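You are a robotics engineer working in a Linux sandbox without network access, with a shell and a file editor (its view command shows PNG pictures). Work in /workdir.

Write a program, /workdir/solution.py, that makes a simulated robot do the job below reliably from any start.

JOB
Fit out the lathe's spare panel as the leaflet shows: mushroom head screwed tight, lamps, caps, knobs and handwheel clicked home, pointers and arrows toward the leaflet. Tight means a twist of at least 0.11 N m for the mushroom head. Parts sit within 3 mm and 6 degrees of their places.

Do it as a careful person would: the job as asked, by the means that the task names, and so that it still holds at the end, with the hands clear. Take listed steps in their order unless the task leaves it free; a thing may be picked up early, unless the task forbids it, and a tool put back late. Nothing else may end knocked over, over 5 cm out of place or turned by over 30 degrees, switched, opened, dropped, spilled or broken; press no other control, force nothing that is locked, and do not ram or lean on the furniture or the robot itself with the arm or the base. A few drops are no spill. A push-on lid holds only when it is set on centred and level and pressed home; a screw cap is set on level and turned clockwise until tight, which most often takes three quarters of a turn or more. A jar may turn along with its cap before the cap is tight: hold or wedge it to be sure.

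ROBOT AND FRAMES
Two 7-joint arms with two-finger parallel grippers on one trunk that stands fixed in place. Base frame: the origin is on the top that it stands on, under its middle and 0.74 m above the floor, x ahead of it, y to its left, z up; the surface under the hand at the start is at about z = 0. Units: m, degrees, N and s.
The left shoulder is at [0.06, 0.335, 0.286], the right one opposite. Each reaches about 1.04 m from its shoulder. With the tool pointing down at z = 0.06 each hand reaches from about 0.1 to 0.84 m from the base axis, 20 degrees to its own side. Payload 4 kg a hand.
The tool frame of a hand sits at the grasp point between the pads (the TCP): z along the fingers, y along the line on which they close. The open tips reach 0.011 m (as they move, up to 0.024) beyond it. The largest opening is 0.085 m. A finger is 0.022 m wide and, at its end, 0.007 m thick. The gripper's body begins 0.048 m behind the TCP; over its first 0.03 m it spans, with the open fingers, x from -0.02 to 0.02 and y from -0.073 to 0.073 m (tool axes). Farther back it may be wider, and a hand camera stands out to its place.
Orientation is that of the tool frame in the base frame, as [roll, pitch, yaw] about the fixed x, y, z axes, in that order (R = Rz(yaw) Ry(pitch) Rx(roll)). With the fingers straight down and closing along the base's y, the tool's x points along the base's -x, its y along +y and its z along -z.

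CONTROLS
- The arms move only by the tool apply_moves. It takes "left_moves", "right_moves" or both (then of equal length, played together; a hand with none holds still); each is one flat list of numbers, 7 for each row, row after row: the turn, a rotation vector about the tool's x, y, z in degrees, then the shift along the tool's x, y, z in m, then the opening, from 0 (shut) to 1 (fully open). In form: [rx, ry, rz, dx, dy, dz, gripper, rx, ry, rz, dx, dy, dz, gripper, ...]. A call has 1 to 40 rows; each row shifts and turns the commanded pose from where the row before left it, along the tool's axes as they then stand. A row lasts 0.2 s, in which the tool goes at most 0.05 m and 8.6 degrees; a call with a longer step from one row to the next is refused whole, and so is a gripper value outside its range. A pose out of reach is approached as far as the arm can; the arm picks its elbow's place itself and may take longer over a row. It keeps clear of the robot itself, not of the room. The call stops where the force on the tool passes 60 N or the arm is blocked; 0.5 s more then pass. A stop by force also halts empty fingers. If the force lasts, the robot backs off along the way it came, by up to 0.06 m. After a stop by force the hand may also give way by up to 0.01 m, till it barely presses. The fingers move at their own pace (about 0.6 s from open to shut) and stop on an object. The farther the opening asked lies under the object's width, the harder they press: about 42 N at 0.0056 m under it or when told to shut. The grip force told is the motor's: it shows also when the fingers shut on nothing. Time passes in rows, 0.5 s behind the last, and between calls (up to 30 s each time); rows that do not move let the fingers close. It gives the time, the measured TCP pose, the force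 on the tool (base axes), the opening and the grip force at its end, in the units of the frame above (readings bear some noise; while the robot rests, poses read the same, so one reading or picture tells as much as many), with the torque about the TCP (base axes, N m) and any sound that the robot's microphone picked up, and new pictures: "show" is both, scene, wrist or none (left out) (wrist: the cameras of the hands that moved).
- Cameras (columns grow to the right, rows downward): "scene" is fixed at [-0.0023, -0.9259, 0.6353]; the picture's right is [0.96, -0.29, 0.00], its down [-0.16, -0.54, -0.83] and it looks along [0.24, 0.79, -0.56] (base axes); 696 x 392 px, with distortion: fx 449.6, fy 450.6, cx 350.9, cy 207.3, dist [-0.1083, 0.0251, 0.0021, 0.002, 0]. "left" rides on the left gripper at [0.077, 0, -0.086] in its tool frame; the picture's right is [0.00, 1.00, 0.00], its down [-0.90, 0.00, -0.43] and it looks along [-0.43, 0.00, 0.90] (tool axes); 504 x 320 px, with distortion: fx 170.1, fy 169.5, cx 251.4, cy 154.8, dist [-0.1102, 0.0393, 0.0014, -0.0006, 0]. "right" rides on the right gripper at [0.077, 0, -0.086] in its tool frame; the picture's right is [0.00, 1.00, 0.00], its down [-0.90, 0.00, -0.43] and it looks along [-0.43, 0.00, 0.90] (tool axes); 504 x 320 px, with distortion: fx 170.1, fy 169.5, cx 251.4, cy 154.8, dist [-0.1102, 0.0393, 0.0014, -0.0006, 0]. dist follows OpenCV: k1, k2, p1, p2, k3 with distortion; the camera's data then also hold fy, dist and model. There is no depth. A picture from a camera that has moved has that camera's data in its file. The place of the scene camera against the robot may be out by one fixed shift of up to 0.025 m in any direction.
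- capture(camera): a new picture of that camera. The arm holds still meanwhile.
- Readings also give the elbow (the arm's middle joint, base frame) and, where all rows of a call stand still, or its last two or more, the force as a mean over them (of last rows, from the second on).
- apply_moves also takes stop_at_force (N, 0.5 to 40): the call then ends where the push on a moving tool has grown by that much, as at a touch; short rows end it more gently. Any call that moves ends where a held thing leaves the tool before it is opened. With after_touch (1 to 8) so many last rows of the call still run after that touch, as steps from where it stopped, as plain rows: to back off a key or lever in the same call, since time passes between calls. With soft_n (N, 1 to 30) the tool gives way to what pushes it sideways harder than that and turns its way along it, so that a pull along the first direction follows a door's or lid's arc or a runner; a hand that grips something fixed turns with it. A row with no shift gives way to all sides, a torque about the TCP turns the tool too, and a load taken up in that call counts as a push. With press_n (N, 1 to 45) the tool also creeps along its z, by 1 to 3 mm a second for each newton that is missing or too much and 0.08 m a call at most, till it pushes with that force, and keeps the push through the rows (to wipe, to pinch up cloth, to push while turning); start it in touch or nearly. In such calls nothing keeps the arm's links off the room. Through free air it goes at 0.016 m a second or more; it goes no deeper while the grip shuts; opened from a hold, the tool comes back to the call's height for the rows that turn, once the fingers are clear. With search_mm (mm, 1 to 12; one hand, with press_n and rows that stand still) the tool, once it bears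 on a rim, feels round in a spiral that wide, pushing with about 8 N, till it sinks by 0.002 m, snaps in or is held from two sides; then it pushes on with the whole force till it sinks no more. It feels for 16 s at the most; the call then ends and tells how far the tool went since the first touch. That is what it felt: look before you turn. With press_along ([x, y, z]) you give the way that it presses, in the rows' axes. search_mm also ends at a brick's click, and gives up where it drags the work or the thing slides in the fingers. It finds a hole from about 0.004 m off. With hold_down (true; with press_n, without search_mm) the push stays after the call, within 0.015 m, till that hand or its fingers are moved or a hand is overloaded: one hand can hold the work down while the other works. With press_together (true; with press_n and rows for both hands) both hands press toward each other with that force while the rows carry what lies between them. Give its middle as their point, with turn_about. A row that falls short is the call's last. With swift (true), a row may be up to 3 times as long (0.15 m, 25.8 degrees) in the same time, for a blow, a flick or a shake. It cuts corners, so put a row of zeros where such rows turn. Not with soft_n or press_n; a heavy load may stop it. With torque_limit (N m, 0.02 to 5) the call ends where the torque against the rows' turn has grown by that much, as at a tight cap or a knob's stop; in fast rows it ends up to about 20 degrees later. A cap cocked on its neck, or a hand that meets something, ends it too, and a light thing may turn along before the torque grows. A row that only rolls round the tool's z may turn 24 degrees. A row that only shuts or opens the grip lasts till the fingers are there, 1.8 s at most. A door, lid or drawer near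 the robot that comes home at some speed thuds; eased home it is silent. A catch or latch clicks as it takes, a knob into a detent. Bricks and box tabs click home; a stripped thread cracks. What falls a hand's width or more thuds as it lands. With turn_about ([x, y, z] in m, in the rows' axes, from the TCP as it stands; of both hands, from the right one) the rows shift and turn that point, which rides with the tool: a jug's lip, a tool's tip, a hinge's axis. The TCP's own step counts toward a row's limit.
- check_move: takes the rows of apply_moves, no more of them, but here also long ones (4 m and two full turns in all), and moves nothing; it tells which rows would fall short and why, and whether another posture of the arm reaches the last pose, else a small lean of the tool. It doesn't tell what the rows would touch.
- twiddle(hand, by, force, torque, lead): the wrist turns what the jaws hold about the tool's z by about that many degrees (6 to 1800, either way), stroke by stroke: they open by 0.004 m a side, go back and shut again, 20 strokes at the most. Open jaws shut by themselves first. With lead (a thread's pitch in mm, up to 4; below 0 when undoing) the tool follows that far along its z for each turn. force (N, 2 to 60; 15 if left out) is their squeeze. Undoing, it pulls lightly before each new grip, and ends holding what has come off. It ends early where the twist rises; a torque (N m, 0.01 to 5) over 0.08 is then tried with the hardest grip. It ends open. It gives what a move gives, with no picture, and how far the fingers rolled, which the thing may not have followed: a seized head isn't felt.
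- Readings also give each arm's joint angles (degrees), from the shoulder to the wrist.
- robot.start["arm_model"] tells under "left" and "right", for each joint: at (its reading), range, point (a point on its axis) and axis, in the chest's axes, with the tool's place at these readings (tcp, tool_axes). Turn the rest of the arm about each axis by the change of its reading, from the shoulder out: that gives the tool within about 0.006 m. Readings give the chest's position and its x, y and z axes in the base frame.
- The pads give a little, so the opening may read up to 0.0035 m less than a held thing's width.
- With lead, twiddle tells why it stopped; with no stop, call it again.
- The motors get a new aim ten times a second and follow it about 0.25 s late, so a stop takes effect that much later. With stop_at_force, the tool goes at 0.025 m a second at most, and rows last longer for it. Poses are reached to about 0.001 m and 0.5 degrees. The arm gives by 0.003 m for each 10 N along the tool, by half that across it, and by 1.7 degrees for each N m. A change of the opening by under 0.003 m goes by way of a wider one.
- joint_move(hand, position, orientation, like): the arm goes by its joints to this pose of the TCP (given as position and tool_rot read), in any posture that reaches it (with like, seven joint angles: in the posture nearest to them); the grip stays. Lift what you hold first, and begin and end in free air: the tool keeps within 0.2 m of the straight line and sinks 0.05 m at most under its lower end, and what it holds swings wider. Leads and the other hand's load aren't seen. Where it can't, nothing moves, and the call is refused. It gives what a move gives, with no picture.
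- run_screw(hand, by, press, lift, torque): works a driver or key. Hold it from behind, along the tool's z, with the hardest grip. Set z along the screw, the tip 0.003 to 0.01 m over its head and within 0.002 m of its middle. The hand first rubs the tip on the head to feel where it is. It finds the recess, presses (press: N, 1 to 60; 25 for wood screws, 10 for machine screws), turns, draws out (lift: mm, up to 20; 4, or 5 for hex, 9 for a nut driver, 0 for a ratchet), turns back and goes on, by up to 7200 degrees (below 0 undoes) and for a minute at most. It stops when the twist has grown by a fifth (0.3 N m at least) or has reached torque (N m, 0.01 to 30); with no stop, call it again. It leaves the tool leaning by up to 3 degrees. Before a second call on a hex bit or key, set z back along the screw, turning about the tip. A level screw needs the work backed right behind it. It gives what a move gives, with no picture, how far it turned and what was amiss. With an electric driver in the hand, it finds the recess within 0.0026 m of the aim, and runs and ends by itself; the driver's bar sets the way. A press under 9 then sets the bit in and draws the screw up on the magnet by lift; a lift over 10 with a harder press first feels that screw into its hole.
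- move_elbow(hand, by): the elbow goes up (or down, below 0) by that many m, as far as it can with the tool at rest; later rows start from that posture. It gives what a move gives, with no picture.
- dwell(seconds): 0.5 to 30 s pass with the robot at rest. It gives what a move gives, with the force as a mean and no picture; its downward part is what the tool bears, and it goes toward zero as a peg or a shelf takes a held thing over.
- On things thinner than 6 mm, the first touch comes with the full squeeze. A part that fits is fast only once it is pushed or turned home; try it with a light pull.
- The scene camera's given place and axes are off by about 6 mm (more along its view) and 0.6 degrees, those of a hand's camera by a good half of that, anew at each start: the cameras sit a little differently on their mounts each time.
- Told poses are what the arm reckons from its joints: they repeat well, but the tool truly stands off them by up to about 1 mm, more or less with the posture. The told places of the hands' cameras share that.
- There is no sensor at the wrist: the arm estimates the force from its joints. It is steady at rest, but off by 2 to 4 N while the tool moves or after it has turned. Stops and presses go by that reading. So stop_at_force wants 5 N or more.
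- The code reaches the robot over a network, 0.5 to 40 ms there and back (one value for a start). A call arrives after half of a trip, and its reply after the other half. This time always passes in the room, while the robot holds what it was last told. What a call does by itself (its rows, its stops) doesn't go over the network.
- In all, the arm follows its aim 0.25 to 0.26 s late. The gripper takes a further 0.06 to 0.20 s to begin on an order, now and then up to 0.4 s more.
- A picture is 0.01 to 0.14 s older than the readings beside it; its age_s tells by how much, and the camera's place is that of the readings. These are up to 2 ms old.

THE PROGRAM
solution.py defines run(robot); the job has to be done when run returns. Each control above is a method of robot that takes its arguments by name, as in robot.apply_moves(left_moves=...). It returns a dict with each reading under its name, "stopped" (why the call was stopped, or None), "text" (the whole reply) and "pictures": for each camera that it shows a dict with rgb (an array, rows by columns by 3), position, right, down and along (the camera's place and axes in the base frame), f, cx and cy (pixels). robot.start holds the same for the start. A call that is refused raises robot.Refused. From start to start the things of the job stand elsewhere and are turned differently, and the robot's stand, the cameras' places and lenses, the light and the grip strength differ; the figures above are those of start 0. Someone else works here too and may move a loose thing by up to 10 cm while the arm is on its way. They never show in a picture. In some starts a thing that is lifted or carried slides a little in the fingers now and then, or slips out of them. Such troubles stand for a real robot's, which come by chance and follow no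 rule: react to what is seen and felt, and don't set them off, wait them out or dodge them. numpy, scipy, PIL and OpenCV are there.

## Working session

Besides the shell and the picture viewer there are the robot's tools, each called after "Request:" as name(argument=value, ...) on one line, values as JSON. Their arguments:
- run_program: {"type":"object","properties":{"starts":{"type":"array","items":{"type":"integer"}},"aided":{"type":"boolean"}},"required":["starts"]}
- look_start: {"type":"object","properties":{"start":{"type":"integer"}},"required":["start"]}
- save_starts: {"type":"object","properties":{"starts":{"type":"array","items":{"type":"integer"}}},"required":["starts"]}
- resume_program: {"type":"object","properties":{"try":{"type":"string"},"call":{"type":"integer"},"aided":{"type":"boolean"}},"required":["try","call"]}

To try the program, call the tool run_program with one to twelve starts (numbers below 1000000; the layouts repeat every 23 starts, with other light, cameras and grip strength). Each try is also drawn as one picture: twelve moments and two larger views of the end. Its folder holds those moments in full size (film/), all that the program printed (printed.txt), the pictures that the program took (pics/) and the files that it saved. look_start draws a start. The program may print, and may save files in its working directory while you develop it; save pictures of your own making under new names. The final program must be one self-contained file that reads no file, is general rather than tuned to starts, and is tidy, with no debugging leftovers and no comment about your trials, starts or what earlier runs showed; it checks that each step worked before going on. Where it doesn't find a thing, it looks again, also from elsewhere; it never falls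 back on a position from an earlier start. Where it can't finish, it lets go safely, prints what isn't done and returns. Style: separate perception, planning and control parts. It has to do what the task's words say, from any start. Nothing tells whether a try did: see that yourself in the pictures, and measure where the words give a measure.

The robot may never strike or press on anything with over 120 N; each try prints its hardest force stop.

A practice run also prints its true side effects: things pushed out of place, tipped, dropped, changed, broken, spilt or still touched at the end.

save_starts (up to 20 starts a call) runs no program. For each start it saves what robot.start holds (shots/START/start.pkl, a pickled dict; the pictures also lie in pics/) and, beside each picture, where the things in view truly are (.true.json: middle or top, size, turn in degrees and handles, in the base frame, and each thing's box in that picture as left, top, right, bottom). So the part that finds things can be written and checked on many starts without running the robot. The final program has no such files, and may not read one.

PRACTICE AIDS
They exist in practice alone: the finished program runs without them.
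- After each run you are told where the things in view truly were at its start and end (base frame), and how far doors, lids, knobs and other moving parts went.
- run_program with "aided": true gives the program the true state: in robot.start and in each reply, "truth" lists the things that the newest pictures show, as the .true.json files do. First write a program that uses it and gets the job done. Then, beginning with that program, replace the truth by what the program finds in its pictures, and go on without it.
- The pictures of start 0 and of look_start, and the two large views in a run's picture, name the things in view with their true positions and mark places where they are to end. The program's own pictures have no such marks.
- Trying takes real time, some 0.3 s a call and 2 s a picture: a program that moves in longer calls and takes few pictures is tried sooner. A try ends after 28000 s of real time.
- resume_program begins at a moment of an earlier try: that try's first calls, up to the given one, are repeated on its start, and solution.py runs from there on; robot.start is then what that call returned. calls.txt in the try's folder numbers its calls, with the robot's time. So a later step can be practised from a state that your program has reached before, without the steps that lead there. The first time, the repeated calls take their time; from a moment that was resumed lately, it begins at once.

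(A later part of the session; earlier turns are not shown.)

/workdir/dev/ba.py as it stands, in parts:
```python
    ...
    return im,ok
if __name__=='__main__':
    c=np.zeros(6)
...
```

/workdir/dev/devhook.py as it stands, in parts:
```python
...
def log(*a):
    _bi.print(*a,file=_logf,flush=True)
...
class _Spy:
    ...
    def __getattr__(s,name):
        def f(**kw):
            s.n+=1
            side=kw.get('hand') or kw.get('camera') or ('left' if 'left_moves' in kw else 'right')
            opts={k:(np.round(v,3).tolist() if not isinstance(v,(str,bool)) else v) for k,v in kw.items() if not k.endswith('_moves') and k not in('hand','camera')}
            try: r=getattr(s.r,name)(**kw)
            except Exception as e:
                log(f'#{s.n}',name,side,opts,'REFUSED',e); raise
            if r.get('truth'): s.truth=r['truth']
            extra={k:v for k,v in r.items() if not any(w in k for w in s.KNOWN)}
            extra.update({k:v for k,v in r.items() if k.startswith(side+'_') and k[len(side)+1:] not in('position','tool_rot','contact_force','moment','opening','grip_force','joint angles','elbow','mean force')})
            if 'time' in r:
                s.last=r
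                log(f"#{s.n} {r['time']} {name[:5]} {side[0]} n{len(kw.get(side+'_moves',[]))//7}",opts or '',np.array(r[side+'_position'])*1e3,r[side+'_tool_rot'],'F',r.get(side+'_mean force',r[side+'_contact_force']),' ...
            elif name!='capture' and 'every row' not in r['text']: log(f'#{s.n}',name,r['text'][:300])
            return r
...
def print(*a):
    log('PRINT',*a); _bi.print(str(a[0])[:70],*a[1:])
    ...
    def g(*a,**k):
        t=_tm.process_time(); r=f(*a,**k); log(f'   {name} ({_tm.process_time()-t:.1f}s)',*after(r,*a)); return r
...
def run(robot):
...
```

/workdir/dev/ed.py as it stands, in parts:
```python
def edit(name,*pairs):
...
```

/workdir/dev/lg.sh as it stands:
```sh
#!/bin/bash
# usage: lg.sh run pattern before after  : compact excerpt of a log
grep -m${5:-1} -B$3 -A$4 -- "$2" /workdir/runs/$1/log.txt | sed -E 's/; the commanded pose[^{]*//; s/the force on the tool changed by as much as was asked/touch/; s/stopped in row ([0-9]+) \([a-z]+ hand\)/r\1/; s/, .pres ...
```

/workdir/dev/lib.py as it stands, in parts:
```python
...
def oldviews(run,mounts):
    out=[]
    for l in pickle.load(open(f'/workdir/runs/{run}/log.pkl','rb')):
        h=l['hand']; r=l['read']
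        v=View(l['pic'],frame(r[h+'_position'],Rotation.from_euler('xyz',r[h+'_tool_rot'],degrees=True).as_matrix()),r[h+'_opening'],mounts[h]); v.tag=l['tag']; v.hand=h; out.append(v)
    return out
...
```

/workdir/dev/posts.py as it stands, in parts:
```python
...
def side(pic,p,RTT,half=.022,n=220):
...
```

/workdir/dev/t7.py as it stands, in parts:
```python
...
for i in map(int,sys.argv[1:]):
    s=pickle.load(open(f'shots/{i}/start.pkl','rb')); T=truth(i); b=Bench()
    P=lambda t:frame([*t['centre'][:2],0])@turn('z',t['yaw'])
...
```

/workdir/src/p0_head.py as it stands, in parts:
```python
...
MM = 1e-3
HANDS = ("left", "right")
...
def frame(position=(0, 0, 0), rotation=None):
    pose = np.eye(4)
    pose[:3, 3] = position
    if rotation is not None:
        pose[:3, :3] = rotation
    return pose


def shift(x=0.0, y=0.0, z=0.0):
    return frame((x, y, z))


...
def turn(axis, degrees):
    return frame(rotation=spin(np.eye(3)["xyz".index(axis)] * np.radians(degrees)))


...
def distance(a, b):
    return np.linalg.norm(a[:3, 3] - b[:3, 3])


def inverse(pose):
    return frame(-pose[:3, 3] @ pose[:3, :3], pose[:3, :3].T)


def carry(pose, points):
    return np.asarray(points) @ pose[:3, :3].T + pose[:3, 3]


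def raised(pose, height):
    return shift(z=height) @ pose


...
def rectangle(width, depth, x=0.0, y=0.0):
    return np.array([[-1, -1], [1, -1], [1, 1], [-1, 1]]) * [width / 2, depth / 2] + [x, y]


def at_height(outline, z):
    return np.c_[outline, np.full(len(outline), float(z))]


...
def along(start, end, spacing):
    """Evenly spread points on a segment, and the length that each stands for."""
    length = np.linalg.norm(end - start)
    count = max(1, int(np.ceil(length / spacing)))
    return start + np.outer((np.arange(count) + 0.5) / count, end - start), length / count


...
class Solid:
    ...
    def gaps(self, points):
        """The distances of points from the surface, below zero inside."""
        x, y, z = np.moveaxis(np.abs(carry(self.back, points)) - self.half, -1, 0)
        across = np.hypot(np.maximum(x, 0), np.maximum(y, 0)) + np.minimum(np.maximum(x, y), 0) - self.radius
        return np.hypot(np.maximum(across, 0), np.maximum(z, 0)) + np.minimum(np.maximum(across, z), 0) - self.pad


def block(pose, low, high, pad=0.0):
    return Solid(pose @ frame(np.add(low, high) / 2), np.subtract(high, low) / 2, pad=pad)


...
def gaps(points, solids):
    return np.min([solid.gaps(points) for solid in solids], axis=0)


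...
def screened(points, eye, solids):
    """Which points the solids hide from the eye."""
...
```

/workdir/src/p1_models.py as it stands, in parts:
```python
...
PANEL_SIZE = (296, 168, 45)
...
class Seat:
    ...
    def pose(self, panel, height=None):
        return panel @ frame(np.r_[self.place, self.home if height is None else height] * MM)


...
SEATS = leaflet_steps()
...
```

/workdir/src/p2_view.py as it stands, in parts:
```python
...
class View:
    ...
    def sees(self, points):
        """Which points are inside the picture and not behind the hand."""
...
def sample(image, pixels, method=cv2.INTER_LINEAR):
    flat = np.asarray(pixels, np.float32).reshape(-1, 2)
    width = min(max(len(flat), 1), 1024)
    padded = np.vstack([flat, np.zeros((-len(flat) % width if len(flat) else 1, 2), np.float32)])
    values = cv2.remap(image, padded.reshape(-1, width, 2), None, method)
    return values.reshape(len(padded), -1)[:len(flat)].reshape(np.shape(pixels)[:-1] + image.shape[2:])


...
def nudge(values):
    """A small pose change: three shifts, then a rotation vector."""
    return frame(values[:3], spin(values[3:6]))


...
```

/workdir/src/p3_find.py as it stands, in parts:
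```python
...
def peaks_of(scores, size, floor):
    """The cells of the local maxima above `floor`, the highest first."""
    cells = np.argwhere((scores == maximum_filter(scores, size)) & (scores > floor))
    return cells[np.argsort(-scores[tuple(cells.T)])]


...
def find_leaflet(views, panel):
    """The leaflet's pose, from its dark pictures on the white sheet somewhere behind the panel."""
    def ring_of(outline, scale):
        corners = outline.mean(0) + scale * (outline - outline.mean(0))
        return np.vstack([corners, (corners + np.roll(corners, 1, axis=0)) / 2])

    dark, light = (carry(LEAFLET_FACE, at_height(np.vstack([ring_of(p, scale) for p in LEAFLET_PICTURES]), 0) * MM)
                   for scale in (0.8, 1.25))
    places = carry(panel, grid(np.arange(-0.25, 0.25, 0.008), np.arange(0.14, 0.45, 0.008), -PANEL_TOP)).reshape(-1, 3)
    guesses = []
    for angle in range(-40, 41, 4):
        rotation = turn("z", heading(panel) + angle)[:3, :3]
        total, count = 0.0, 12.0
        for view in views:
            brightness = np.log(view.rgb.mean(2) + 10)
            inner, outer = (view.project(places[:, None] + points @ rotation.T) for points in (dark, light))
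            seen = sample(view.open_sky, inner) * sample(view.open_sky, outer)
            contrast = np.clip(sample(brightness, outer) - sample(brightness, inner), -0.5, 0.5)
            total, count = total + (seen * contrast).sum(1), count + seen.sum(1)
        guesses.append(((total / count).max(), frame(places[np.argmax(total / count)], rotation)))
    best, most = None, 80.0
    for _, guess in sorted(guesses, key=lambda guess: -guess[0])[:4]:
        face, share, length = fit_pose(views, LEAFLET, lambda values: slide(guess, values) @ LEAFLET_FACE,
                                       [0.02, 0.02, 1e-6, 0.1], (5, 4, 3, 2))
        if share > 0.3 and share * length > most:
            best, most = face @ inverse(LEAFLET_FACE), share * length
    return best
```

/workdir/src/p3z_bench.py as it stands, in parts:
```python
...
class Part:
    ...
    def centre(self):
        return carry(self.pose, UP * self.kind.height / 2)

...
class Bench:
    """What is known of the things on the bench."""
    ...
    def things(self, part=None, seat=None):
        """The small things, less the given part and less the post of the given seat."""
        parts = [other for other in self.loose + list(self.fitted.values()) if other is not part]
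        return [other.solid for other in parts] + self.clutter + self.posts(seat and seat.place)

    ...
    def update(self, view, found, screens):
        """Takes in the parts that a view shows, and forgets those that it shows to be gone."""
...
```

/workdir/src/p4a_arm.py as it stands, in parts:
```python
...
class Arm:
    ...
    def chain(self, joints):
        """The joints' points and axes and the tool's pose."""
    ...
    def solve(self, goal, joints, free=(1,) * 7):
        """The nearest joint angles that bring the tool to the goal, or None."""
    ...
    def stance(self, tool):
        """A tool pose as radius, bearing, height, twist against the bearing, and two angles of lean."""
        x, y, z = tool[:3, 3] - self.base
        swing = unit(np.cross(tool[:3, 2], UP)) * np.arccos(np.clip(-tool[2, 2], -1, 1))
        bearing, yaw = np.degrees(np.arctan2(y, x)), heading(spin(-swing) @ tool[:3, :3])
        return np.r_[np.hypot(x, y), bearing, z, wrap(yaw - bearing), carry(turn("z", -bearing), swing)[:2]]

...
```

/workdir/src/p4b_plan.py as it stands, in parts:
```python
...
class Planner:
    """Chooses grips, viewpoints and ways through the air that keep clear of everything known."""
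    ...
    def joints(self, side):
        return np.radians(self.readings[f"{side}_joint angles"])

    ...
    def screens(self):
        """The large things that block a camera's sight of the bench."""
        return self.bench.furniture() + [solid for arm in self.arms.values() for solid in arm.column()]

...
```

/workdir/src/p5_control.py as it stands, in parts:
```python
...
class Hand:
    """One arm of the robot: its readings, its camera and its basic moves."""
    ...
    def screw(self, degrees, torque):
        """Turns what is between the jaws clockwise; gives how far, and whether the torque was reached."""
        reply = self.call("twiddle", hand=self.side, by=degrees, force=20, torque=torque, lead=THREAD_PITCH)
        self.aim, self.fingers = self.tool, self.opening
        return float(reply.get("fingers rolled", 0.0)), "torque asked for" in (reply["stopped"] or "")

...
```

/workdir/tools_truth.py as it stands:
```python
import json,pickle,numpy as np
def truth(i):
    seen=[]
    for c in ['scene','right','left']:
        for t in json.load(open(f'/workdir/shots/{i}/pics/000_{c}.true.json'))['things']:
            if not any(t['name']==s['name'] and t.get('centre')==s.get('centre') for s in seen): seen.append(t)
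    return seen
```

```bash
cd /workdir && python3 - <<'EOF'
from dev.ed import edit
edit('p3_',('''    guesses = []
    for row, column in peaks_of(spots["red"], 9, 0.02)[:200]:''','    return [pose for','''    brightness = np.log(sample(view.rgb, pixels).mean(2) + 10)
    corners = rectangle(*PANEL_SIZE[:2])
    border = np.vstack([along(a, b, 40)[0] for a, b in zip(corners, np.roll(corners, 1, axis=0))])

    def read(chart, poses, places):
        local = np.c_[at_height(np.multiply(places, MM), 0), np.ones(len(places))]
        return sample(chart, (np.einsum("aij,pj->api", poses, local)[..., 1::-1] - points[0, 0, 1::-1]) / step)

    guesses = []
    for row, column in peaks_of(spots["red"], 9, 0.02)[:300]:
        poses = frame(points[row, column]) @ turns
        darker = np.clip(read(brightness, poses, 1.15 * border) - read(brightness, poses, 0.9 * border), -0.3, 0.3)
        score = 20 * darker.mean(1) + sum(np.log(np.minimum(read(spots[name], poses, [place])[:, 0], 0.5) + 0.02)
                                          for name, place in prints)
        guesses.append((score.max(), poses[np.argmax(score)]))
'''),("Poses at which the panel's coloured prints lie on spots of matching colour.","Poses at which the panel's outline has dark inside it and its prints lie on spots of matching colour."))
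EOF
python3 -m dev.t8; dev/lg.sh 012_start4 "===== FEED" 0 40 | cut -c1-150; for r in 012_start2 012_start10; do dev/lg.sh $r "PRINT.*left the tool" 3 6 2| cut -c1-150; done
```

```text
start1 | [291.   2. -90.] 0.74 698 0.69
start10 | [ 299. -867.  141.] 0.10 575 0.10 | [ 299. -101.  -90.] 0.74 725 0.75
start11 | [296.   3. -90.] 0.71 714 0.74 | [295.   2. -90.] 0.76 718 0.77
start12 | [293.  -3. -90.] 0.79 710 0.72 | [290.   3. -90.] 0.77 701 0.74
start2 | [ 249. -153.  -90.] 0.71 692 0.83
start3 | [299.   0. -88.] 0.47 714 0.44 | [292.   1. -90.] 0.75 706 0.72
start4 | [ 302. -105.  -90.] 0.78 714 0.73 | [302. -79. -92.] 0.39 754 0.33
start5 | [295.   0. -90.] 0.69 716 0.71 | [295.  -0. -90.] 0.73 703 0.79
start6 | [298. -98. -90.] 0.66 721 0.74 | [165.  26.  60.] 0.17 563 0.15
start7 | [ 292. -207.  -90.] 0.69 731 0.72
start8 | [309.   7. -90.] 0.72 747 0.69 | [296.   0. -90.] 0.68 713 0.73
start9 | [291.  -3. -90.] 0.75 707 0.72 | [296.   1. -90.] 0.76 703 0.77
 plan (5.7s) ===== FEED knob [ 111. -403. 0. -0. -0. -164.] ('right' 34 -42 -4 7 'seat')
#291 r n8 [331.6 -67.9 200.6] [-179.9 -0.4 179.6] F [-0.6 -0.01 -0.27] Mz -0.27 w 47.9 [6 25 -52 107 23 60 112] 
#292 520.0 joint r n0 {'position': [0.325 -0.074 0.187] 'orientation': [-177.138 -1.583 177.743] 'like': [24.773 20.884 -26.05 107.555 11.349 57.306 1
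#293 521.8 joint r n0 {'position': [0.331 -0.068 0.2] 'orientation': [179.997 0.003 174.85] 'like': [43.847 16.468 0.0 108.409 -0.002 55.112 131.01]} 
#295 r n36 [ 119.4 -409.2 80.4] [-179.5 41.9 -33.8] F [1.31 2.24 1.54] Mz 0.52 w 47.9 [-8 45 47 135 -20 55 41] 
#296 view 58 right 
 fit feed knob [-0.21 -0.41 0.4 ] 0.74
#297 r n5 [ 120.8 -409.2 62.4] [179.7 42.2 -33.7] F [1.06 2.53 1.91] Mz 0.6 w 47.9 [-8 48 44 135 -23 53 41] 
#298 r n11 {'stop_at_force': 7} [ 120.7 -408.7 27.2] [179.8 41.9 -33.7] F [1.17 -0.49 0.64] Mz 0.01 w 47.9 [-11 54 40 135 -28 47 44] 
#299 r n3 [ 120.8 -408.7 27.1] [179.8 41.8 -33.7] F [1.21 -0.23 0.76] Mz 0.01 w 34.0 [-11 54 40 135 -28 47 44] 
#300 view 59 right [('feed knob' array([ 1.58 0.08 17.5 ]) -164.0 0)] 
 fit_held (0.0s) feed knob d [-0.29 0.42 -0.06] [ 0.35 0.33 -5.51] 0.7
 fit_panel (0.0s) [0. 0. 0. 0. 0. 0.]
#301 r n8 [ 120.9 -408.5 82.2] [179.8 41.8 -33.7] F [0.09 0.53 -0.49] Mz -0.23 w 34.0 [-6 45 48 135 -20 56 41] 
#303 r n19 [ 338.4 -128. 130.2] [179.9 42.4 45.3] F [0.14 -0.1 -0.33] Mz -0.31 w 34.0 [54 50 26 84 -9 92 19] 
#304 r n6 [ 338.8 -128. 96.8] [179.9 42.4 45.3] F [-0.73 -0.13 -0.02] Mz -0.08 w 34.0 [54 53 26 84 -10 88 20] 
#305 view 60 right [('feed knob' array([ 1.05 0.05 17.72]) -85.0 1)] 
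 fit_held (0.0s) feed knob d [-0.05 -0.09 -0.03] [ 0.08 0.09 -0.51] 0.72
 fit_panel (0.0s) [-0.32 0.27 -0.1 0. 0. -0.06]
#306 r n4 [ 338.7 -127.6 92.8] [179.9 42.5 45.8] F [0.06 0.26 0.1] Mz -0.17 w 34.0 [54 54 26 84 -10 88 20] 
#307 r n13 {'stop_at_force': 7} [ 338.3 -127.7 84.1] [179.9 42.5 45.8] F [-0.8 -1.7 -2.0] Mz -0.14 w 34.0 [54 55 26 84 -10 87 20] STOP r8: touch
#308 r n8 {'press_n': 12 'search_mm': 4} [ 338.6 -127.7 75.9] [179.8 42.8 45.7] F [-1.13 -1.44 5.16] Mz 0.06 w 34.0 [54 56 25 84 -10 86 20] STOP r8: i
#309 r n8 {'press_n': 14} [ 338.7 -127.7 75.8] [179.9 43.1 45.7] F [-2.11 -0.62 12.61] Mz 0.06 w 34.0 [54 56 25 84 -10 86 20] 
#310 r n3 [ 338.7 -127.7 75.7] [179.9 43.1 45.7] F [-0.89 -0.02 0.84] Mz 0.11 w 47.9 [54 56 25 84 -10 86 20] 
#311 r n8 [ 338.5 -127.8 125.6] [179.9 42.9 45.7] F [-0.91 -0.8 -1.08] Mz -0.19 w 47.9 [54 51 25 83 -8 92 19] 
#312 view 61 right 
#314 r n32 [ 272.8 -698.5 339.6] [179.9 0.0 -60.0] F [0.83 -1.07 -0.75] Mz -0.04 w 47.9 [-18 23 64 83 -20 86 21] 
#315 564.6 joint r n0 {'position': [0.268 -0.698 0.322] 'orientation': [-179.358 3.373 -60.44] 'like': [-38.817 19.286 32.1 82.668 -10.251 84.393 10.6
#316 566.7 joint r n0 {'position': [0.273 -0.698 0.34] 'orientation': [-180.0 -0.001 -60.0] 'like': [-60.133 15.671 0.0 81.936 -0.003 82.386 0.139]} [
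PRINT Not done: ['scale ring' 'mushroom head' 'handwheel']
END 316 calls 62 views 390 s real
 fit_panel (0.0s) [0. 0. 0. 0. 0. 0.]
#351 r n8 [ -10.3 -453.3 82.6] [-179.8 29.7 -80.0] F [1.18 -0.21 0.46] Mz 0.05 w 47.6 [-86 29 18 138 4 42 20] 
#353 r n19 [ 232.3 -261.6 140.5] [-179.6 30.7 -41.7] F [-0.64 -0.51 1.27] Mz 0.03 w 0.0 [-23 21 -19 131 -15 54 -27] STOP r17: the held thing left the 
PRINT handwheel: r17: the held thing left the tool
#354 r n3 [ 232.4 -261.7 140.4] [-179.6 30.8 -41.7] F [0.4 0.09 0.52] Mz 0.08 w 62.6 [-23 21 -19 131 -15 54 -27] 
#355 r n8 [ 232.8 -262.1 195.7] [-179.6 30.8 -41.7] F [-0.5 -0.26 0.86] Mz -0.2 w 62.6 [-24 13 -19 127 -15 67 -28] 
#356 view 67 right 
#358 r n14 [ 354.6 -327.9 170. ] [179.9 -0.1 -89.9] F [-1.56 -1.9 -0.51] Mz 0.0 w 85.3 [-11 10 -12 124 3 46 -94] 
#359 view 68 right 
 plan (0.6s) ===== handwheel [ 239. -363. 0. -0. -0. -105.] ('left' 48 10 0 7 'seat')
 fit_held (0.0s) green button cap d [-0.17 -0.45 0.06] [-0.08 0.14 -0. ] 0.35
 fit_panel (0.0s) [0. 0. 0. 0. 0. 0.]
#195 r n8 [ 427.7 -101.1 88.7] [179.9 -0.1 30.0] F [0.63 0.11 -0.39] Mz -0.01 w 0.0 [16 36 -23 106 20 42 -20] STOP r8: the held thing left the tool
PRINT START cap: r8: the held thing left the tool
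#196 r n3 [ 427.7 -101.1 88.7] [179.9 -0.1 30.0] F [0.74 0.23 -0.84] Mz 0.01 w 43.9 [16 36 -23 106 20 42 -20] 
#197 r n8 [ 427.4 -101.2 144.1] [179.9 -0.1 30.0] F [0.26 -0.1 -0.84] Mz -0.07 w 44.4 [14 30 -25 102 16 51 -17] 
#198 view 42 right 
 plan (0.0s) ===== START cap [420. -92. 0. 0. 0. 0.] ('right' 30 0 0 7 'seat')
#200 r n8 [419.3 -92. 88.4] [179.9 -0.1 30.1] F [0.1 -0.69 -1.09] Mz -0.11 w 43.9 [18 35 -22 106 19 42 -21] 
#201 view 43 right 
--
 fit_held (0.0s) handwheel d [0.14 0.24 0.21] [-0.52 -0.19 -0.62] 0.59
 fit_panel (0.0s) [0. 0. 0. 0. 0. 0.]
#330 l n8 [ 263.9 -368.1 82.3] [179.8 -10.0 -80.4] F [1.03 1.6 -1.16] Mz -0.09 w 0.0 [68 64 -16 44 14 64 1] STOP r8: the held thing left the tool
PRINT handwheel: r8: the held thing left the tool
#331 l n3 [ 263.9 -368. 82.2] [179.8 -10.0 -80.4] F [1.13 1.45 -1.35] Mz -0.11 w 62.4 [68 64 -16 44 14 64 1] 
#332 l n8 [ 263.9 -367.8 137.2] [179.8 -10.0 -80.4] F [0.3 1.24 -0.62] Mz -0.01 w 62.4 [68 61 -16 40 14 71 2] 
#333 view 69 left 
 plan (0.3s) ===== handwheel [ 267. -374. 0. 0. 0. 4.] ('left' 48 10 0 7 'seat')
#335 l n9 [ 265.6 -370.4 81.4] [-180.0 -9.8 -66.1] F [-0.18 0.71 -0.69] Mz -0.08 w 62.4 [70 64 -12 43 13 65 -13] 
#336 view 70 left 
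```

```bash
cd /workdir && python3 - <<'EOF'
from dev.ed import edit
edit('p4a',('''    def upright(self''','''    def at_level(self, stance, height):
        """The stance at another height, drawn in as far as the arm's length then asks for."""
        spans = [carry(self.pose(stance[0], stance[1], z, *stance[3:]), self.wrist) - self.points[1] for z in (stance[2], height)]
        farthest = np.sqrt(max(0.69, np.linalg.norm(spans[0])) ** 2 - spans[1][2] ** 2)
        return np.r_[stance[0] - max(np.linalg.norm(spans[1][:2]) - farthest, 0), stance[1], height, stance[3:]]

    def upright(self'''))
edit('p4b',('''            first[2] = last[2] = height
            leave, arrive = arm.pose(*first), arm.pose(*last)
''','''            ends = arm.at_level(first, height), arm.at_level(last, height)
            leave, arrive = (arm.pose(*end) for end in ends)
'''),('stance = first + share * (last - first)','stance = ends[0] + share * (ends[1] - ends[0])'))
EOF
cat > dev/mock.py <<'EOF'
from dev.lib import *
import dev.lib as L
from tools_truth import truth
NAMES={s.kind.name:s.kind for s in SEATS}
PANELS={0:(.295,-.2),1:(.295,0),2:(.245,-.15),3:(.295,0),4:(.295,-.1),5:(.295,0),6:(.295,-.1),7:(.295,-.2),8:(.295,0),9:(.295,0),10:(.295,-.1),11:(.295,0),12:(.295,0),13:(.295,-.2),14:(.245,-.15),15:(.295,0),16:(.547,.0),17:(.295,0),18:(.195,0),19:(.295,-.2),20:(.295,-.1),21:(.295,-.2),22:(.245,-.05)}
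class Fake:
    class Refused(Exception): pass
    def __init__(s,i,seed):
        s.start=pickle.load(open(f'shots/{i}/start.pkl','rb')); s.r=dict(s.start); b=s.b=Bench(); s.pl=Planner(b,s.r)
        P=lambda t:frame([*t['centre'][:2],0])@turn('z',t['yaw']); T=truth(i); rng=np.random.default_rng(seed)
        b.panel=frame((*PANELS[i],.045))@turn('z',180 if i==16 else -90); b.leaflet=P([t for t in T if t['name']=='leaflet'][0])
        b.clutter=[block(b.panel,(-.355,-.078,-.045),(-.275,-.054,-.02))]
        for seat in SEATS:
            t=next((t for t in T if t['name'] in seat.kind.name),None)
            if t: T.remove(t)
            p=p0=P(t) if t else b.panel@shift(-.2,-.1,-.045)
            while seed or not t:
                p=shift(*rng.uniform(-.06,.06,2))@p0@turn('z',rng.uniform(0,360))
                if gaps(p[:3,3]+[0,0,.01],s.pl.screens()+b.things())>seat.kind.radius+.008: break
            b.loose.append(Part(seat.kind,p if seat.kind.directed else frame(p[:3,3])))
        s.cmd={h:Hand(None,h,s.r).tool for h in HANDS}; s.held=None; s.n=0; s.rows=0
    def put(s,h,q):
        T=s.pl.arms[h].chain(q)[2]; s.r.update({h+'_position':T[:3,3],h+'_tool_rot':Rotation.from_matrix(T[:3,:3]).as_euler('xyz',degrees=True),h+'_joint angles':np.degrees(q),h+'_mean force':[0,0,0]}); s.n+=1
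        if s.held and s.held[0]==h: s.held[1].pose=T@s.held[2]
        return dict(s.r,stopped=None,heard='snap')
    def apply_moves(s,**k):
        h='left' if 'left_moves' in k else 'right'; q=s.pl.joints(h)
        for row in np.reshape(k[h+'_moves'],(-1,7)):
            assert np.linalg.norm(row[:3])<8.6 and np.linalg.norm(row[3:6])<.05 and 0<=row[6]<=1
            s.cmd[h]=s.cmd[h]@nudge(np.r_[row[3:6],np.radians(row[:3])]); n=s.pl.arms[h].solve(s.cmd[h],q); s.rows+=1
            if n is None: s.cmd[h]=s.pl.arms[h].chain(q)[2]; return dict(s.put(h,q),stopped='LIMIT %s'%np.degrees(q).round())
            q=n
        w=row[6]*.085
        if w>0 and s.held and s.held[0]==h:
            p=s.held[1]; s.held=None
            if p.centre[2]>.04: s.b.loose.remove(p)
            else: p.pose=raised(p.pose,-carry(p.pose,p.kind.shape.corners)[:,2].min())
        if w==0:
            if not s.held: p=min(s.b.loose,key=lambda p:distance(p.pose,s.cmd[h])); s.held=h,p,inverse(s.cmd[h])@p.pose
            w=s.width
        s.r[h+'_opening']=w
        return s.put(h,q)
    def check_move(s,**k): return dict(text='every row')
    def joint_move(s,hand,like,**k): s.cmd[hand]=s.pl.arms[hand].chain(np.radians(like))[2]; return s.put(hand,np.radians(like))
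    def twiddle(s,**k): s.tw=getattr(s,'tw',0)+k['by']; return dict(s.r,stopped='torque asked for' if s.tw>1080 else None,**{'fingers rolled':k['by']*(s.tw<=1080)})
    def capture(s,camera): return dict(pictures=s.start['pictures'])
def trial(i,seed,setup=None):
    f=Fake(i,seed); out=[]
    if setup: setup(f)
    exec(open('/workdir/dev/mockpatch.py').read(),vars(L)); L.patch(f,out)
    t=time.time()
    try: L.run(f)
    except Exception as e:
        import traceback; out.append('CRASH '+traceback.format_exc()[-400:])
    print(i,seed,f'{time.time()-t:.0f}s n{f.n}',' '.join(out),flush=True)
if __name__=='__main__':
    for i in sys.argv[2:]: trial(int(i),int(sys.argv[1]))
EOF
cat > dev/mockpatch.py <<'EOF'
def patch(f,out):
    G=globals()
    G['find_panel']=lambda *a:f.b.panel; G['find_leaflet']=lambda *a:f.b.leaflet; G['calibrate']=lambda *a:(f.b.panel,1); G['fit_panel']=lambda *a:f.b.panel
    G['fit_held']=lambda v,k,h,*a:(h,1); G['print']=lambda *a:out.append('<'+' '.join(map(str,a))+'>')
    def fp(view,bench,screens):
        bench.clutter=f.b.clutter
        return [Part(p.kind,p.pose,1,np.linalg.norm(p.centre-view.eye)) for p in f.b.loose if view.sees(p.centre[None])[0] and not screened(p.centre[None],view.eye,screens)[0] and np.linalg.norm(p.centre-view.eye)<.37]
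    G['find_parts']=fp
    if not hasattr(Planner,'_plan'): Planner._plan=Planner.plan
    def plan(s,*a):
        p=s._plan(*a)
        if p: g=p.grip; f.width=g.width; out.append(p.side[0].upper()+(f't{g.tilt}' if g.tilt else '')+(f'a{g.aside}' if g.aside else '')+('p' if g.play<7 else '')+('h' if g.hold.cost else '')+('' if p.seat else 'STAGE'))
        return p
    Planner.plan=plan
EOF
cat > dev/mk.sh <<'EOF'
#!/bin/bash
cd /workdir; export OMP_NUM_THREADS=1 OPENBLAS_NUM_THREADS=1
timeout 560 python3 -m dev.${2:-mock} $1 $(seq 0 2 22) > /tmp/a.txt 2>&1 & timeout 560 python3 -m dev.${2:-mock} $1 $(seq 1 2 22) > /tmp/b.txt 2>&1; wait; sort -n /tmp/a.txt /tmp/b.txt | sed 's/<Not done: \[\]>//' | cut -c1-330
EOF
chmod +x dev/mk.sh; dev/mk.sh 0
```

```text
0 0 12s n206 R Rt-10 R R La-7 L R L L R Rh Rt-20 
1 0 21s n225 Rt-10 R L Rt-10 <START lamp: no clear way for the right hand> Rt-20a-4 <START lamp: no clear way for the right hand> R R L L R L L R Lt20 <handwheel: no clear way for the left hand> Lt20 <handwheel: no clear way for the left hand> Lt20 <handwheel: no clear way for the left hand> Lt20 <handwheel: no clear way for the
2 0 63s n222 R Rt-20a-4 R R R L <START cap: no clear way for the left hand> L L L Rt-30 R Lt-20h <FEED knob: no clear way for the left hand> Lt-20h <FEED knob: no clear way for the left hand> Lt-20h <FEED knob: no clear way for the left hand> Lt-20h <FEED knob: no clear way for the left hand> Rt-30 <Not done: ['FEED knob']>
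3 0 6s n195 R R L L R R R R L R Rt-10 L 
4 0 35s n188 Rt-10 Lt10a4 <scale ring: no clear way for the left hand> Lt10a4 <scale ring: no clear way for the left hand> Lt10a4 <scale ring: no clear way for the left hand> Lt10a4 <scale ring: no clear way for the left hand> R R R R R R L <RESET key cap: no clear way for the left hand> L <RESET key cap: no clear way for the le
5 0 28s n198 R R Rt10 R R R Rt-10a4 <HOLD cap: no clear way for the right hand> Rt-10a4 <HOLD cap: no clear way for the right hand> Rt-10a4 <HOLD cap: no clear way for the right hand> Rt-10a4 <HOLD cap: no clear way for the right hand> L R Lt-10h <MODE knob: no clear way for the left hand> Lt-10h <MODE knob: no clear way for the
6 0 28s n204 R L L L L L L R Lt-10 <RESET key cap: no clear way for the left hand> Lt-10 <RESET key cap: no clear way for the left hand> Lt-10 <RESET key cap: no clear way for the left hand> Lt-10 <RESET key cap: no clear way for the left hand> R L Lt10 <handwheel: no clear way for the left hand> Lt10 <handwheel: no clear way fo
7 0 10s n200 R Rt-10 L L L R R L Rt-10 L Rt-20h Rt-30 
8 0 28s n189 L L L L L R Rt10 L Lt10 <RESET key cap: no clear way for the left hand> Lt10 <RESET key cap: no clear way for the left hand> Lt10 <RESET key cap: no clear way for the left hand> Lt10 <RESET key cap: no clear way for the left hand> Lt-10h <MODE knob: no clear way for the left hand> Lt-10h <MODE knob: no clear way for
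9 0 23s n189 L R Rt-10 <mushroom head: no clear way for the right hand> Rt-10 <mushroom head: no clear way for the right hand> Rt-10 <mushroom head: no clear way for the right hand> Rt-10 <mushroom head: no clear way for the right hand> L Lt-10 Ra4 <START cap: no clear way for the right hand> R R Lt-10a4 L Lt10 <MODE knob: no cl
10 0 57s n197 R R L L R R R L <JOG key cap: no clear way for the left hand> L <JOG key cap: no clear way for the left hand> L <JOG key cap: no clear way for the left hand> L <JOG key cap: no clear way for the left hand> L <RESET key cap: no clear way for the left hand> L Lt-20h <MODE knob: no clear way for the left hand> Lt-20h 
11 0 19s n180 L L L R Rt-10 <HOLD lamp: no clear way for the right hand> Rt-10 <HOLD lamp: no clear way for the right hand> Rt-10 <HOLD lamp: no clear way for the right hand> Rt-10 <HOLD lamp: no clear way for the right hand> R L L <RESET key cap: no clear way for the left hand> L <RESET key cap: no clear way for the left hand> 
12 0 25s n207 L Lt-10a-4 <scale ring: no clear way for the left hand> Lt-10a-4 <scale ring: no clear way for the left hand> L Rt-20 <mushroom head: no clear way for the right hand> Rt-20 <mushroom head: no clear way for the right hand> Rt-20 <mushroom head: no clear way for the right hand> Rt-20 <mushroom head: no clear way for 
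13 0 20s n219 R L Lt-10 L L L R Rt-10 Ra7STAGE L Rt-20 Rt-42a-4h Rt-10 
14 0 28s n232 R <stop collar: no clear way for the right hand> R Lt10 <scale ring: no clear way for the left hand> Lt10 <scale ring: no clear way for the left hand> Lt10 <scale ring: no clear way for the left hand> Lt10 <scale ring: no clear way for the left hand> L L R R L Rt-10 Lt10 <RESET key cap: no clear way for the left ha
15 0 6s n215 L L R R Rt10 <HOLD lamp: no clear way for the right hand> R R R L L L Lt10 R 
16 0 5s n183 Rt20a4 R Rt30 L L Lt10 L L L L L L 
17 0 28s n194 R Lt-10 <scale ring: no clear way for the left hand> Lt-10 <scale ring: no clear way for the left hand> Lt-10 <scale ring: no clear way for the left hand> Lt-10 <scale ring: no clear way for the left hand> Rt-10 R Rt10 R R L La4 R Lt10 <FEED knob: no clear way for the left hand> Lt10 <FEED knob: no clear way for th
18 0 27s n227 R R R R L R Rt10 Rt-20 La4 <RESET key cap: no clear way for the left hand> La4 <RESET key cap: no clear way for the left hand> La4 <RESET key cap: no clear way for the left hand> La4 <RESET key cap: no clear way for the left hand> L L Lt-10 <handwheel: no clear way for the left hand> Lt-10 <handwheel: no clear way 
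19 0 55s n189 R Rt-10 R R R L L Lt-20 <JOG key cap: no clear way for the left hand> Lt-20 <JOG key cap: no clear way for the left hand> Lt-20 <JOG key cap: no clear way for the left hand> Lt-20 <JOG key cap: no clear way for the left hand> Lt-20STAGE <RESET key cap: no clear way for the left hand> Lt-20STAGE <RESET key cap: no c
20 0 17s n179 R R R R Ra4 Rt-10 <START cap: no clear way for the right hand> Rt-10 <START cap: no clear way for the right hand> Rt-10 <START cap: no clear way for the right hand> Rt-10 <START cap: no clear way for the right hand> R <HOLD cap: no clear way for the right hand> R <HOLD cap: no clear way for the right hand> R <HOLD 
21 0 14s n212 R Rt-30a-7 R R L L L L Lt-10 <RESET key cap: no clear way for the left hand> Lt-10 <RESET key cap: no clear way for the left hand> Lt-10 <RESET key cap: no clear way for the left hand> Lt-10 <RESET key cap: no clear way for the left hand> R R Rt-10 <Not done: ['RESET key cap']>
22 0 16s n177 Rt10 <stop collar: no clear way for the right hand> Rt10 <stop collar: no clear way for the right hand> Rt10 <stop collar: no clear way for the right hand> Rt10 <stop collar: no clear way for the right hand> L L L L R L R L L Lt20 <Not done: ['stop collar', 'mushroom head']>
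```

```bash
cd /workdir && ls -la . src dev runs shots 2>/dev/null | head -120 && wc -l src/*.py
```

```text
.:
total 124
drwxr-xr-x  9 agent agent  4096 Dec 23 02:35 .
drwxr-xr-x 22 root  root   4096 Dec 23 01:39 ..
drwxr-xr-x  2 agent agent  4096 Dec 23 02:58 dev
drwxr-xr-x  2 agent agent  4096 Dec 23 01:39 pics
drwxr-xr-x 24 agent agent  4096 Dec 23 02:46 runs
drwxr-xr-x 28 agent agent  4096 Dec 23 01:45 shots
-rw-r--r--  1 agent agent 84990 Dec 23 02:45 solution.py
drwxr-xr-x  2 agent agent  4096 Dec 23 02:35 src
drwxr-xr-x  3 agent agent  4096 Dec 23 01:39 start0
-rw-r--r--  1 agent agent   314 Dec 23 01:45 tools_truth.py
drwxr-xr-x  2 agent agent  4096 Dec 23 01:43 v

dev:
total 5916
drwxr-xr-x 2 agent agent    4096 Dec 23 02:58 .
drwxr-xr-x 9 agent agent    4096 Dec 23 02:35 ..
-rw-r--r-- 1 agent agent     898 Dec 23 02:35 aid.py
-rw-r--r-- 1 agent agent    1871 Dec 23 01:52 ba.py
-rw-r--r-- 1 agent agent    2994 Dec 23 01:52 ba2.py
-rw-r--r-- 1 agent agent    2170 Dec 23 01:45 base.py
-rw-r--r-- 1 agent agent     440 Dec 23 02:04 cal0.pkl
-rw-r--r-- 1 agent agent     278 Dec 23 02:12 cal0l.pkl
-rw-r--r-- 1 agent agent    4359 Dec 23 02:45 devhook.py
-rw-r--r-- 1 agent agent    1260 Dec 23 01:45 e1.py
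-rw-r--r-- 1 agent agent    1568 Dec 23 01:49 e2.py
-rw-r--r-- 1 agent agent    2542 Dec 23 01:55 e3.py
-rw-r--r-- 1 agent agent    1997 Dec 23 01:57 e4.py
-rw-r--r-- 1 agent agent    2698 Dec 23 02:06 e5.py
-rw-r--r-- 1 agent agent    1367 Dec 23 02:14 e6.py
-rw-r--r-- 1 agent agent     681 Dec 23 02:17 e7.py
-rw-r--r-- 1 agent agent     445 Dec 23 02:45 ed.py
-rwxr-xr-x 1 agent agent     393 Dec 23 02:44 lg.sh
-rw-r--r-- 1 agent agent    1894 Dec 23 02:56 lib.py
-rw-r--r-- 1 agent agent    2095 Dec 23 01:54 meas.py
-rwxr-xr-x 1 agent agent     301 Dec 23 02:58 mk.sh
-rw-r--r-- 1 agent agent    3677 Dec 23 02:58 mock.py
-rw-r--r-- 1 agent agent     969 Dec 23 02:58 mockpatch.py
-rw-r--r-- 1 agent agent 5914928 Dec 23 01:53 ortho.npy
-rw-r--r-- 1 agent agent    1419 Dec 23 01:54 posts.py
-rw-r--r-- 1 agent agent    1640 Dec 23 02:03 t1.py
-rw-r--r-- 1 agent agent    4075 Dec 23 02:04 t2.py
-rw-r--r-- 1 agent agent    1814 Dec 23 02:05 t3.py
-rw-r--r-- 1 agent agent     416 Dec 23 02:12 t4.py
-rw-r--r-- 1 agent agent     821 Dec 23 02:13 t5.py
-rw-r--r-- 1 agent agent     887 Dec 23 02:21 t6.py
-rw-r--r-- 1 agent agent    1633 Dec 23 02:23 t7.py
-rw-r--r-- 1 agent agent     590 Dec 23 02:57 t8.py
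-rw-r--r-- 1 agent agent     986 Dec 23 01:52 vis.py

runs:
total 96
drwxr-xr-x 24 agent agent 4096 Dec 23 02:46 .
drwxr-xr-x  9 agent agent 4096 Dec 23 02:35 ..
drwxr-xr-x  3 agent agent 4096 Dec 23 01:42 002_start1
drwxr-xr-x  4 agent agent 4096 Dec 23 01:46 004_start0
drwxr-xr-x  4 agent agent 4096 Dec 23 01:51 005_start0
drwxr-xr-x  4 agent agent 4096 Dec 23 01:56 006_start0
drwxr-xr-x  4 agent agent 4096 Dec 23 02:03 007_start0
drwxr-xr-x  4 agent agent 4096 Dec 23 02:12 008_start0
drwxr-xr-x  4 agent agent 4096 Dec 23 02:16 009_start0
drwxr-xr-x  4 agent agent 4096 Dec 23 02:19 010_start0
drwxr-xr-x  4 agent agent 4096 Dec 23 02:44 011_start0
drwxr-xr-x  4 agent agent 4096 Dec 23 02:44 011_start1
drwxr-xr-x  4 agent agent 4096 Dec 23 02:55 012_start1
drwxr-xr-x  4 agent agent 4096 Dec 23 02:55 012_start10
drwxr-xr-x  4 agent agent 4096 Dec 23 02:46 012_start11
drwxr-xr-x  4 agent agent 4096 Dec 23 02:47 012_start12
drwxr-xr-x  4 agent agent 4096 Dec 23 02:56 012_start2
drwxr-xr-x  4 agent agent 4096 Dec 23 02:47 012_start3
drwxr-xr-x  4 agent agent 4096 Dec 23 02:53 012_start4
drwxr-xr-x  4 agent agent 4096 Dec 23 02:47 012_start5
drwxr-xr-x  4 agent agent 4096 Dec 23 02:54 012_start6
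drwxr-xr-x  4 agent agent 4096 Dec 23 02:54 012_start7
drwxr-xr-x  4 agent agent 4096 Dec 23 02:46 012_start8
drwxr-xr-x  4 agent agent 4096 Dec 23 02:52 012_start9

shots:
total 112
drwxr-xr-x 28 agent agent 4096 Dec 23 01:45 .
drwxr-xr-x  9 agent agent 4096 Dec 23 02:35 ..
drwxr-xr-x  3 agent agent 4096 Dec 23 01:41 0
drwxr-xr-x  3 agent agent 4096 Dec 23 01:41 1
drwxr-xr-x  3 agent agent 4096 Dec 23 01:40 10
drwxr-xr-x  3 agent agent 4096 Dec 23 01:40 11
drwxr-xr-x  3 agent agent 4096 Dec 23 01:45 12
drwxr-xr-x  3 agent agent 4096 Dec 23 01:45 13
drwxr-xr-x  3 agent agent 4096 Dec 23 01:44 14
drwxr-xr-x  3 agent agent 4096 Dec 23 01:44 15
drwxr-xr-x  3 agent agent 4096 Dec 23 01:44 16
drwxr-xr-x  3 agent agent 4096 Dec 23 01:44 17
drwxr-xr-x  3 agent agent 4096 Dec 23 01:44 18
drwxr-xr-x  3 agent agent 4096 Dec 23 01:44 19
drwxr-xr-x  3 agent agent 4096 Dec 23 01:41 2
drwxr-xr-x  3 agent agent 4096 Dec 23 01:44 20
drwxr-xr-x  3 agent agent 4096 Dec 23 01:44 21
drwxr-xr-x  3 agent agent 4096 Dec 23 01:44 22
drwxr-xr-x  3 agent agent 4096 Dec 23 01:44 23
drwxr-xr-x  3 agent agent 4096 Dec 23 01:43 24
drwxr-xr-x  3 agent agent 4096 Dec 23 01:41 3
drwxr-xr-x  3 agent agent 4096 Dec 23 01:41 4
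drwxr-xr-x  3 agent agent 4096 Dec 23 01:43 46
drwxr-xr-x  3 agent agent 4096 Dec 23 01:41 5
drwxr-xr-x  3 agent agent 4096 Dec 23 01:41 6
drwxr-xr-x  3 agent agent 4096 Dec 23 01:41 7
drwxr-xr-x  3 agent agent 4096 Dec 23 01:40 8
drwxr-xr-x  3 agent agent 4096 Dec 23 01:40 9

src:
total 108
drwxr-xr-x 2 agent agent  4096 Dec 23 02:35 .
drwxr-xr-x 9 agent agent  4096 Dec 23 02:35 ..
-rw-r--r-- 1 agent agent  9999 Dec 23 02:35 p0_head.py
-rw-r--r-- 1 agent agent  8976 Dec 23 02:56 p1_models.py
-rw-r--r-- 1 agent agent 10703 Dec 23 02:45 p2_view.py
-rw-r--r-- 1 agent agent  4824 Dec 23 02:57 p3_find.py
-rw-r--r-- 1 agent agent   982 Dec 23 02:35 p3y_parts.py
-rw-r--r-- 1 agent agent  3919 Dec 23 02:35 p3z_bench.py
-rw-r--r-- 1 agent agent  7063 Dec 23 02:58 p4a_arm.py
  259 src/p0_head.py
  189 src/p1_models.py
  225 src/p2_view.py
   88 src/p3_find.py
   20 src/p3y_parts.py
   86 src/p3z_bench.py
  131 src/p4a_arm.py
  254 src/p4b_plan.py
  176 src/p5_control.py
  326 src/p6_job.py
 1754 total
```

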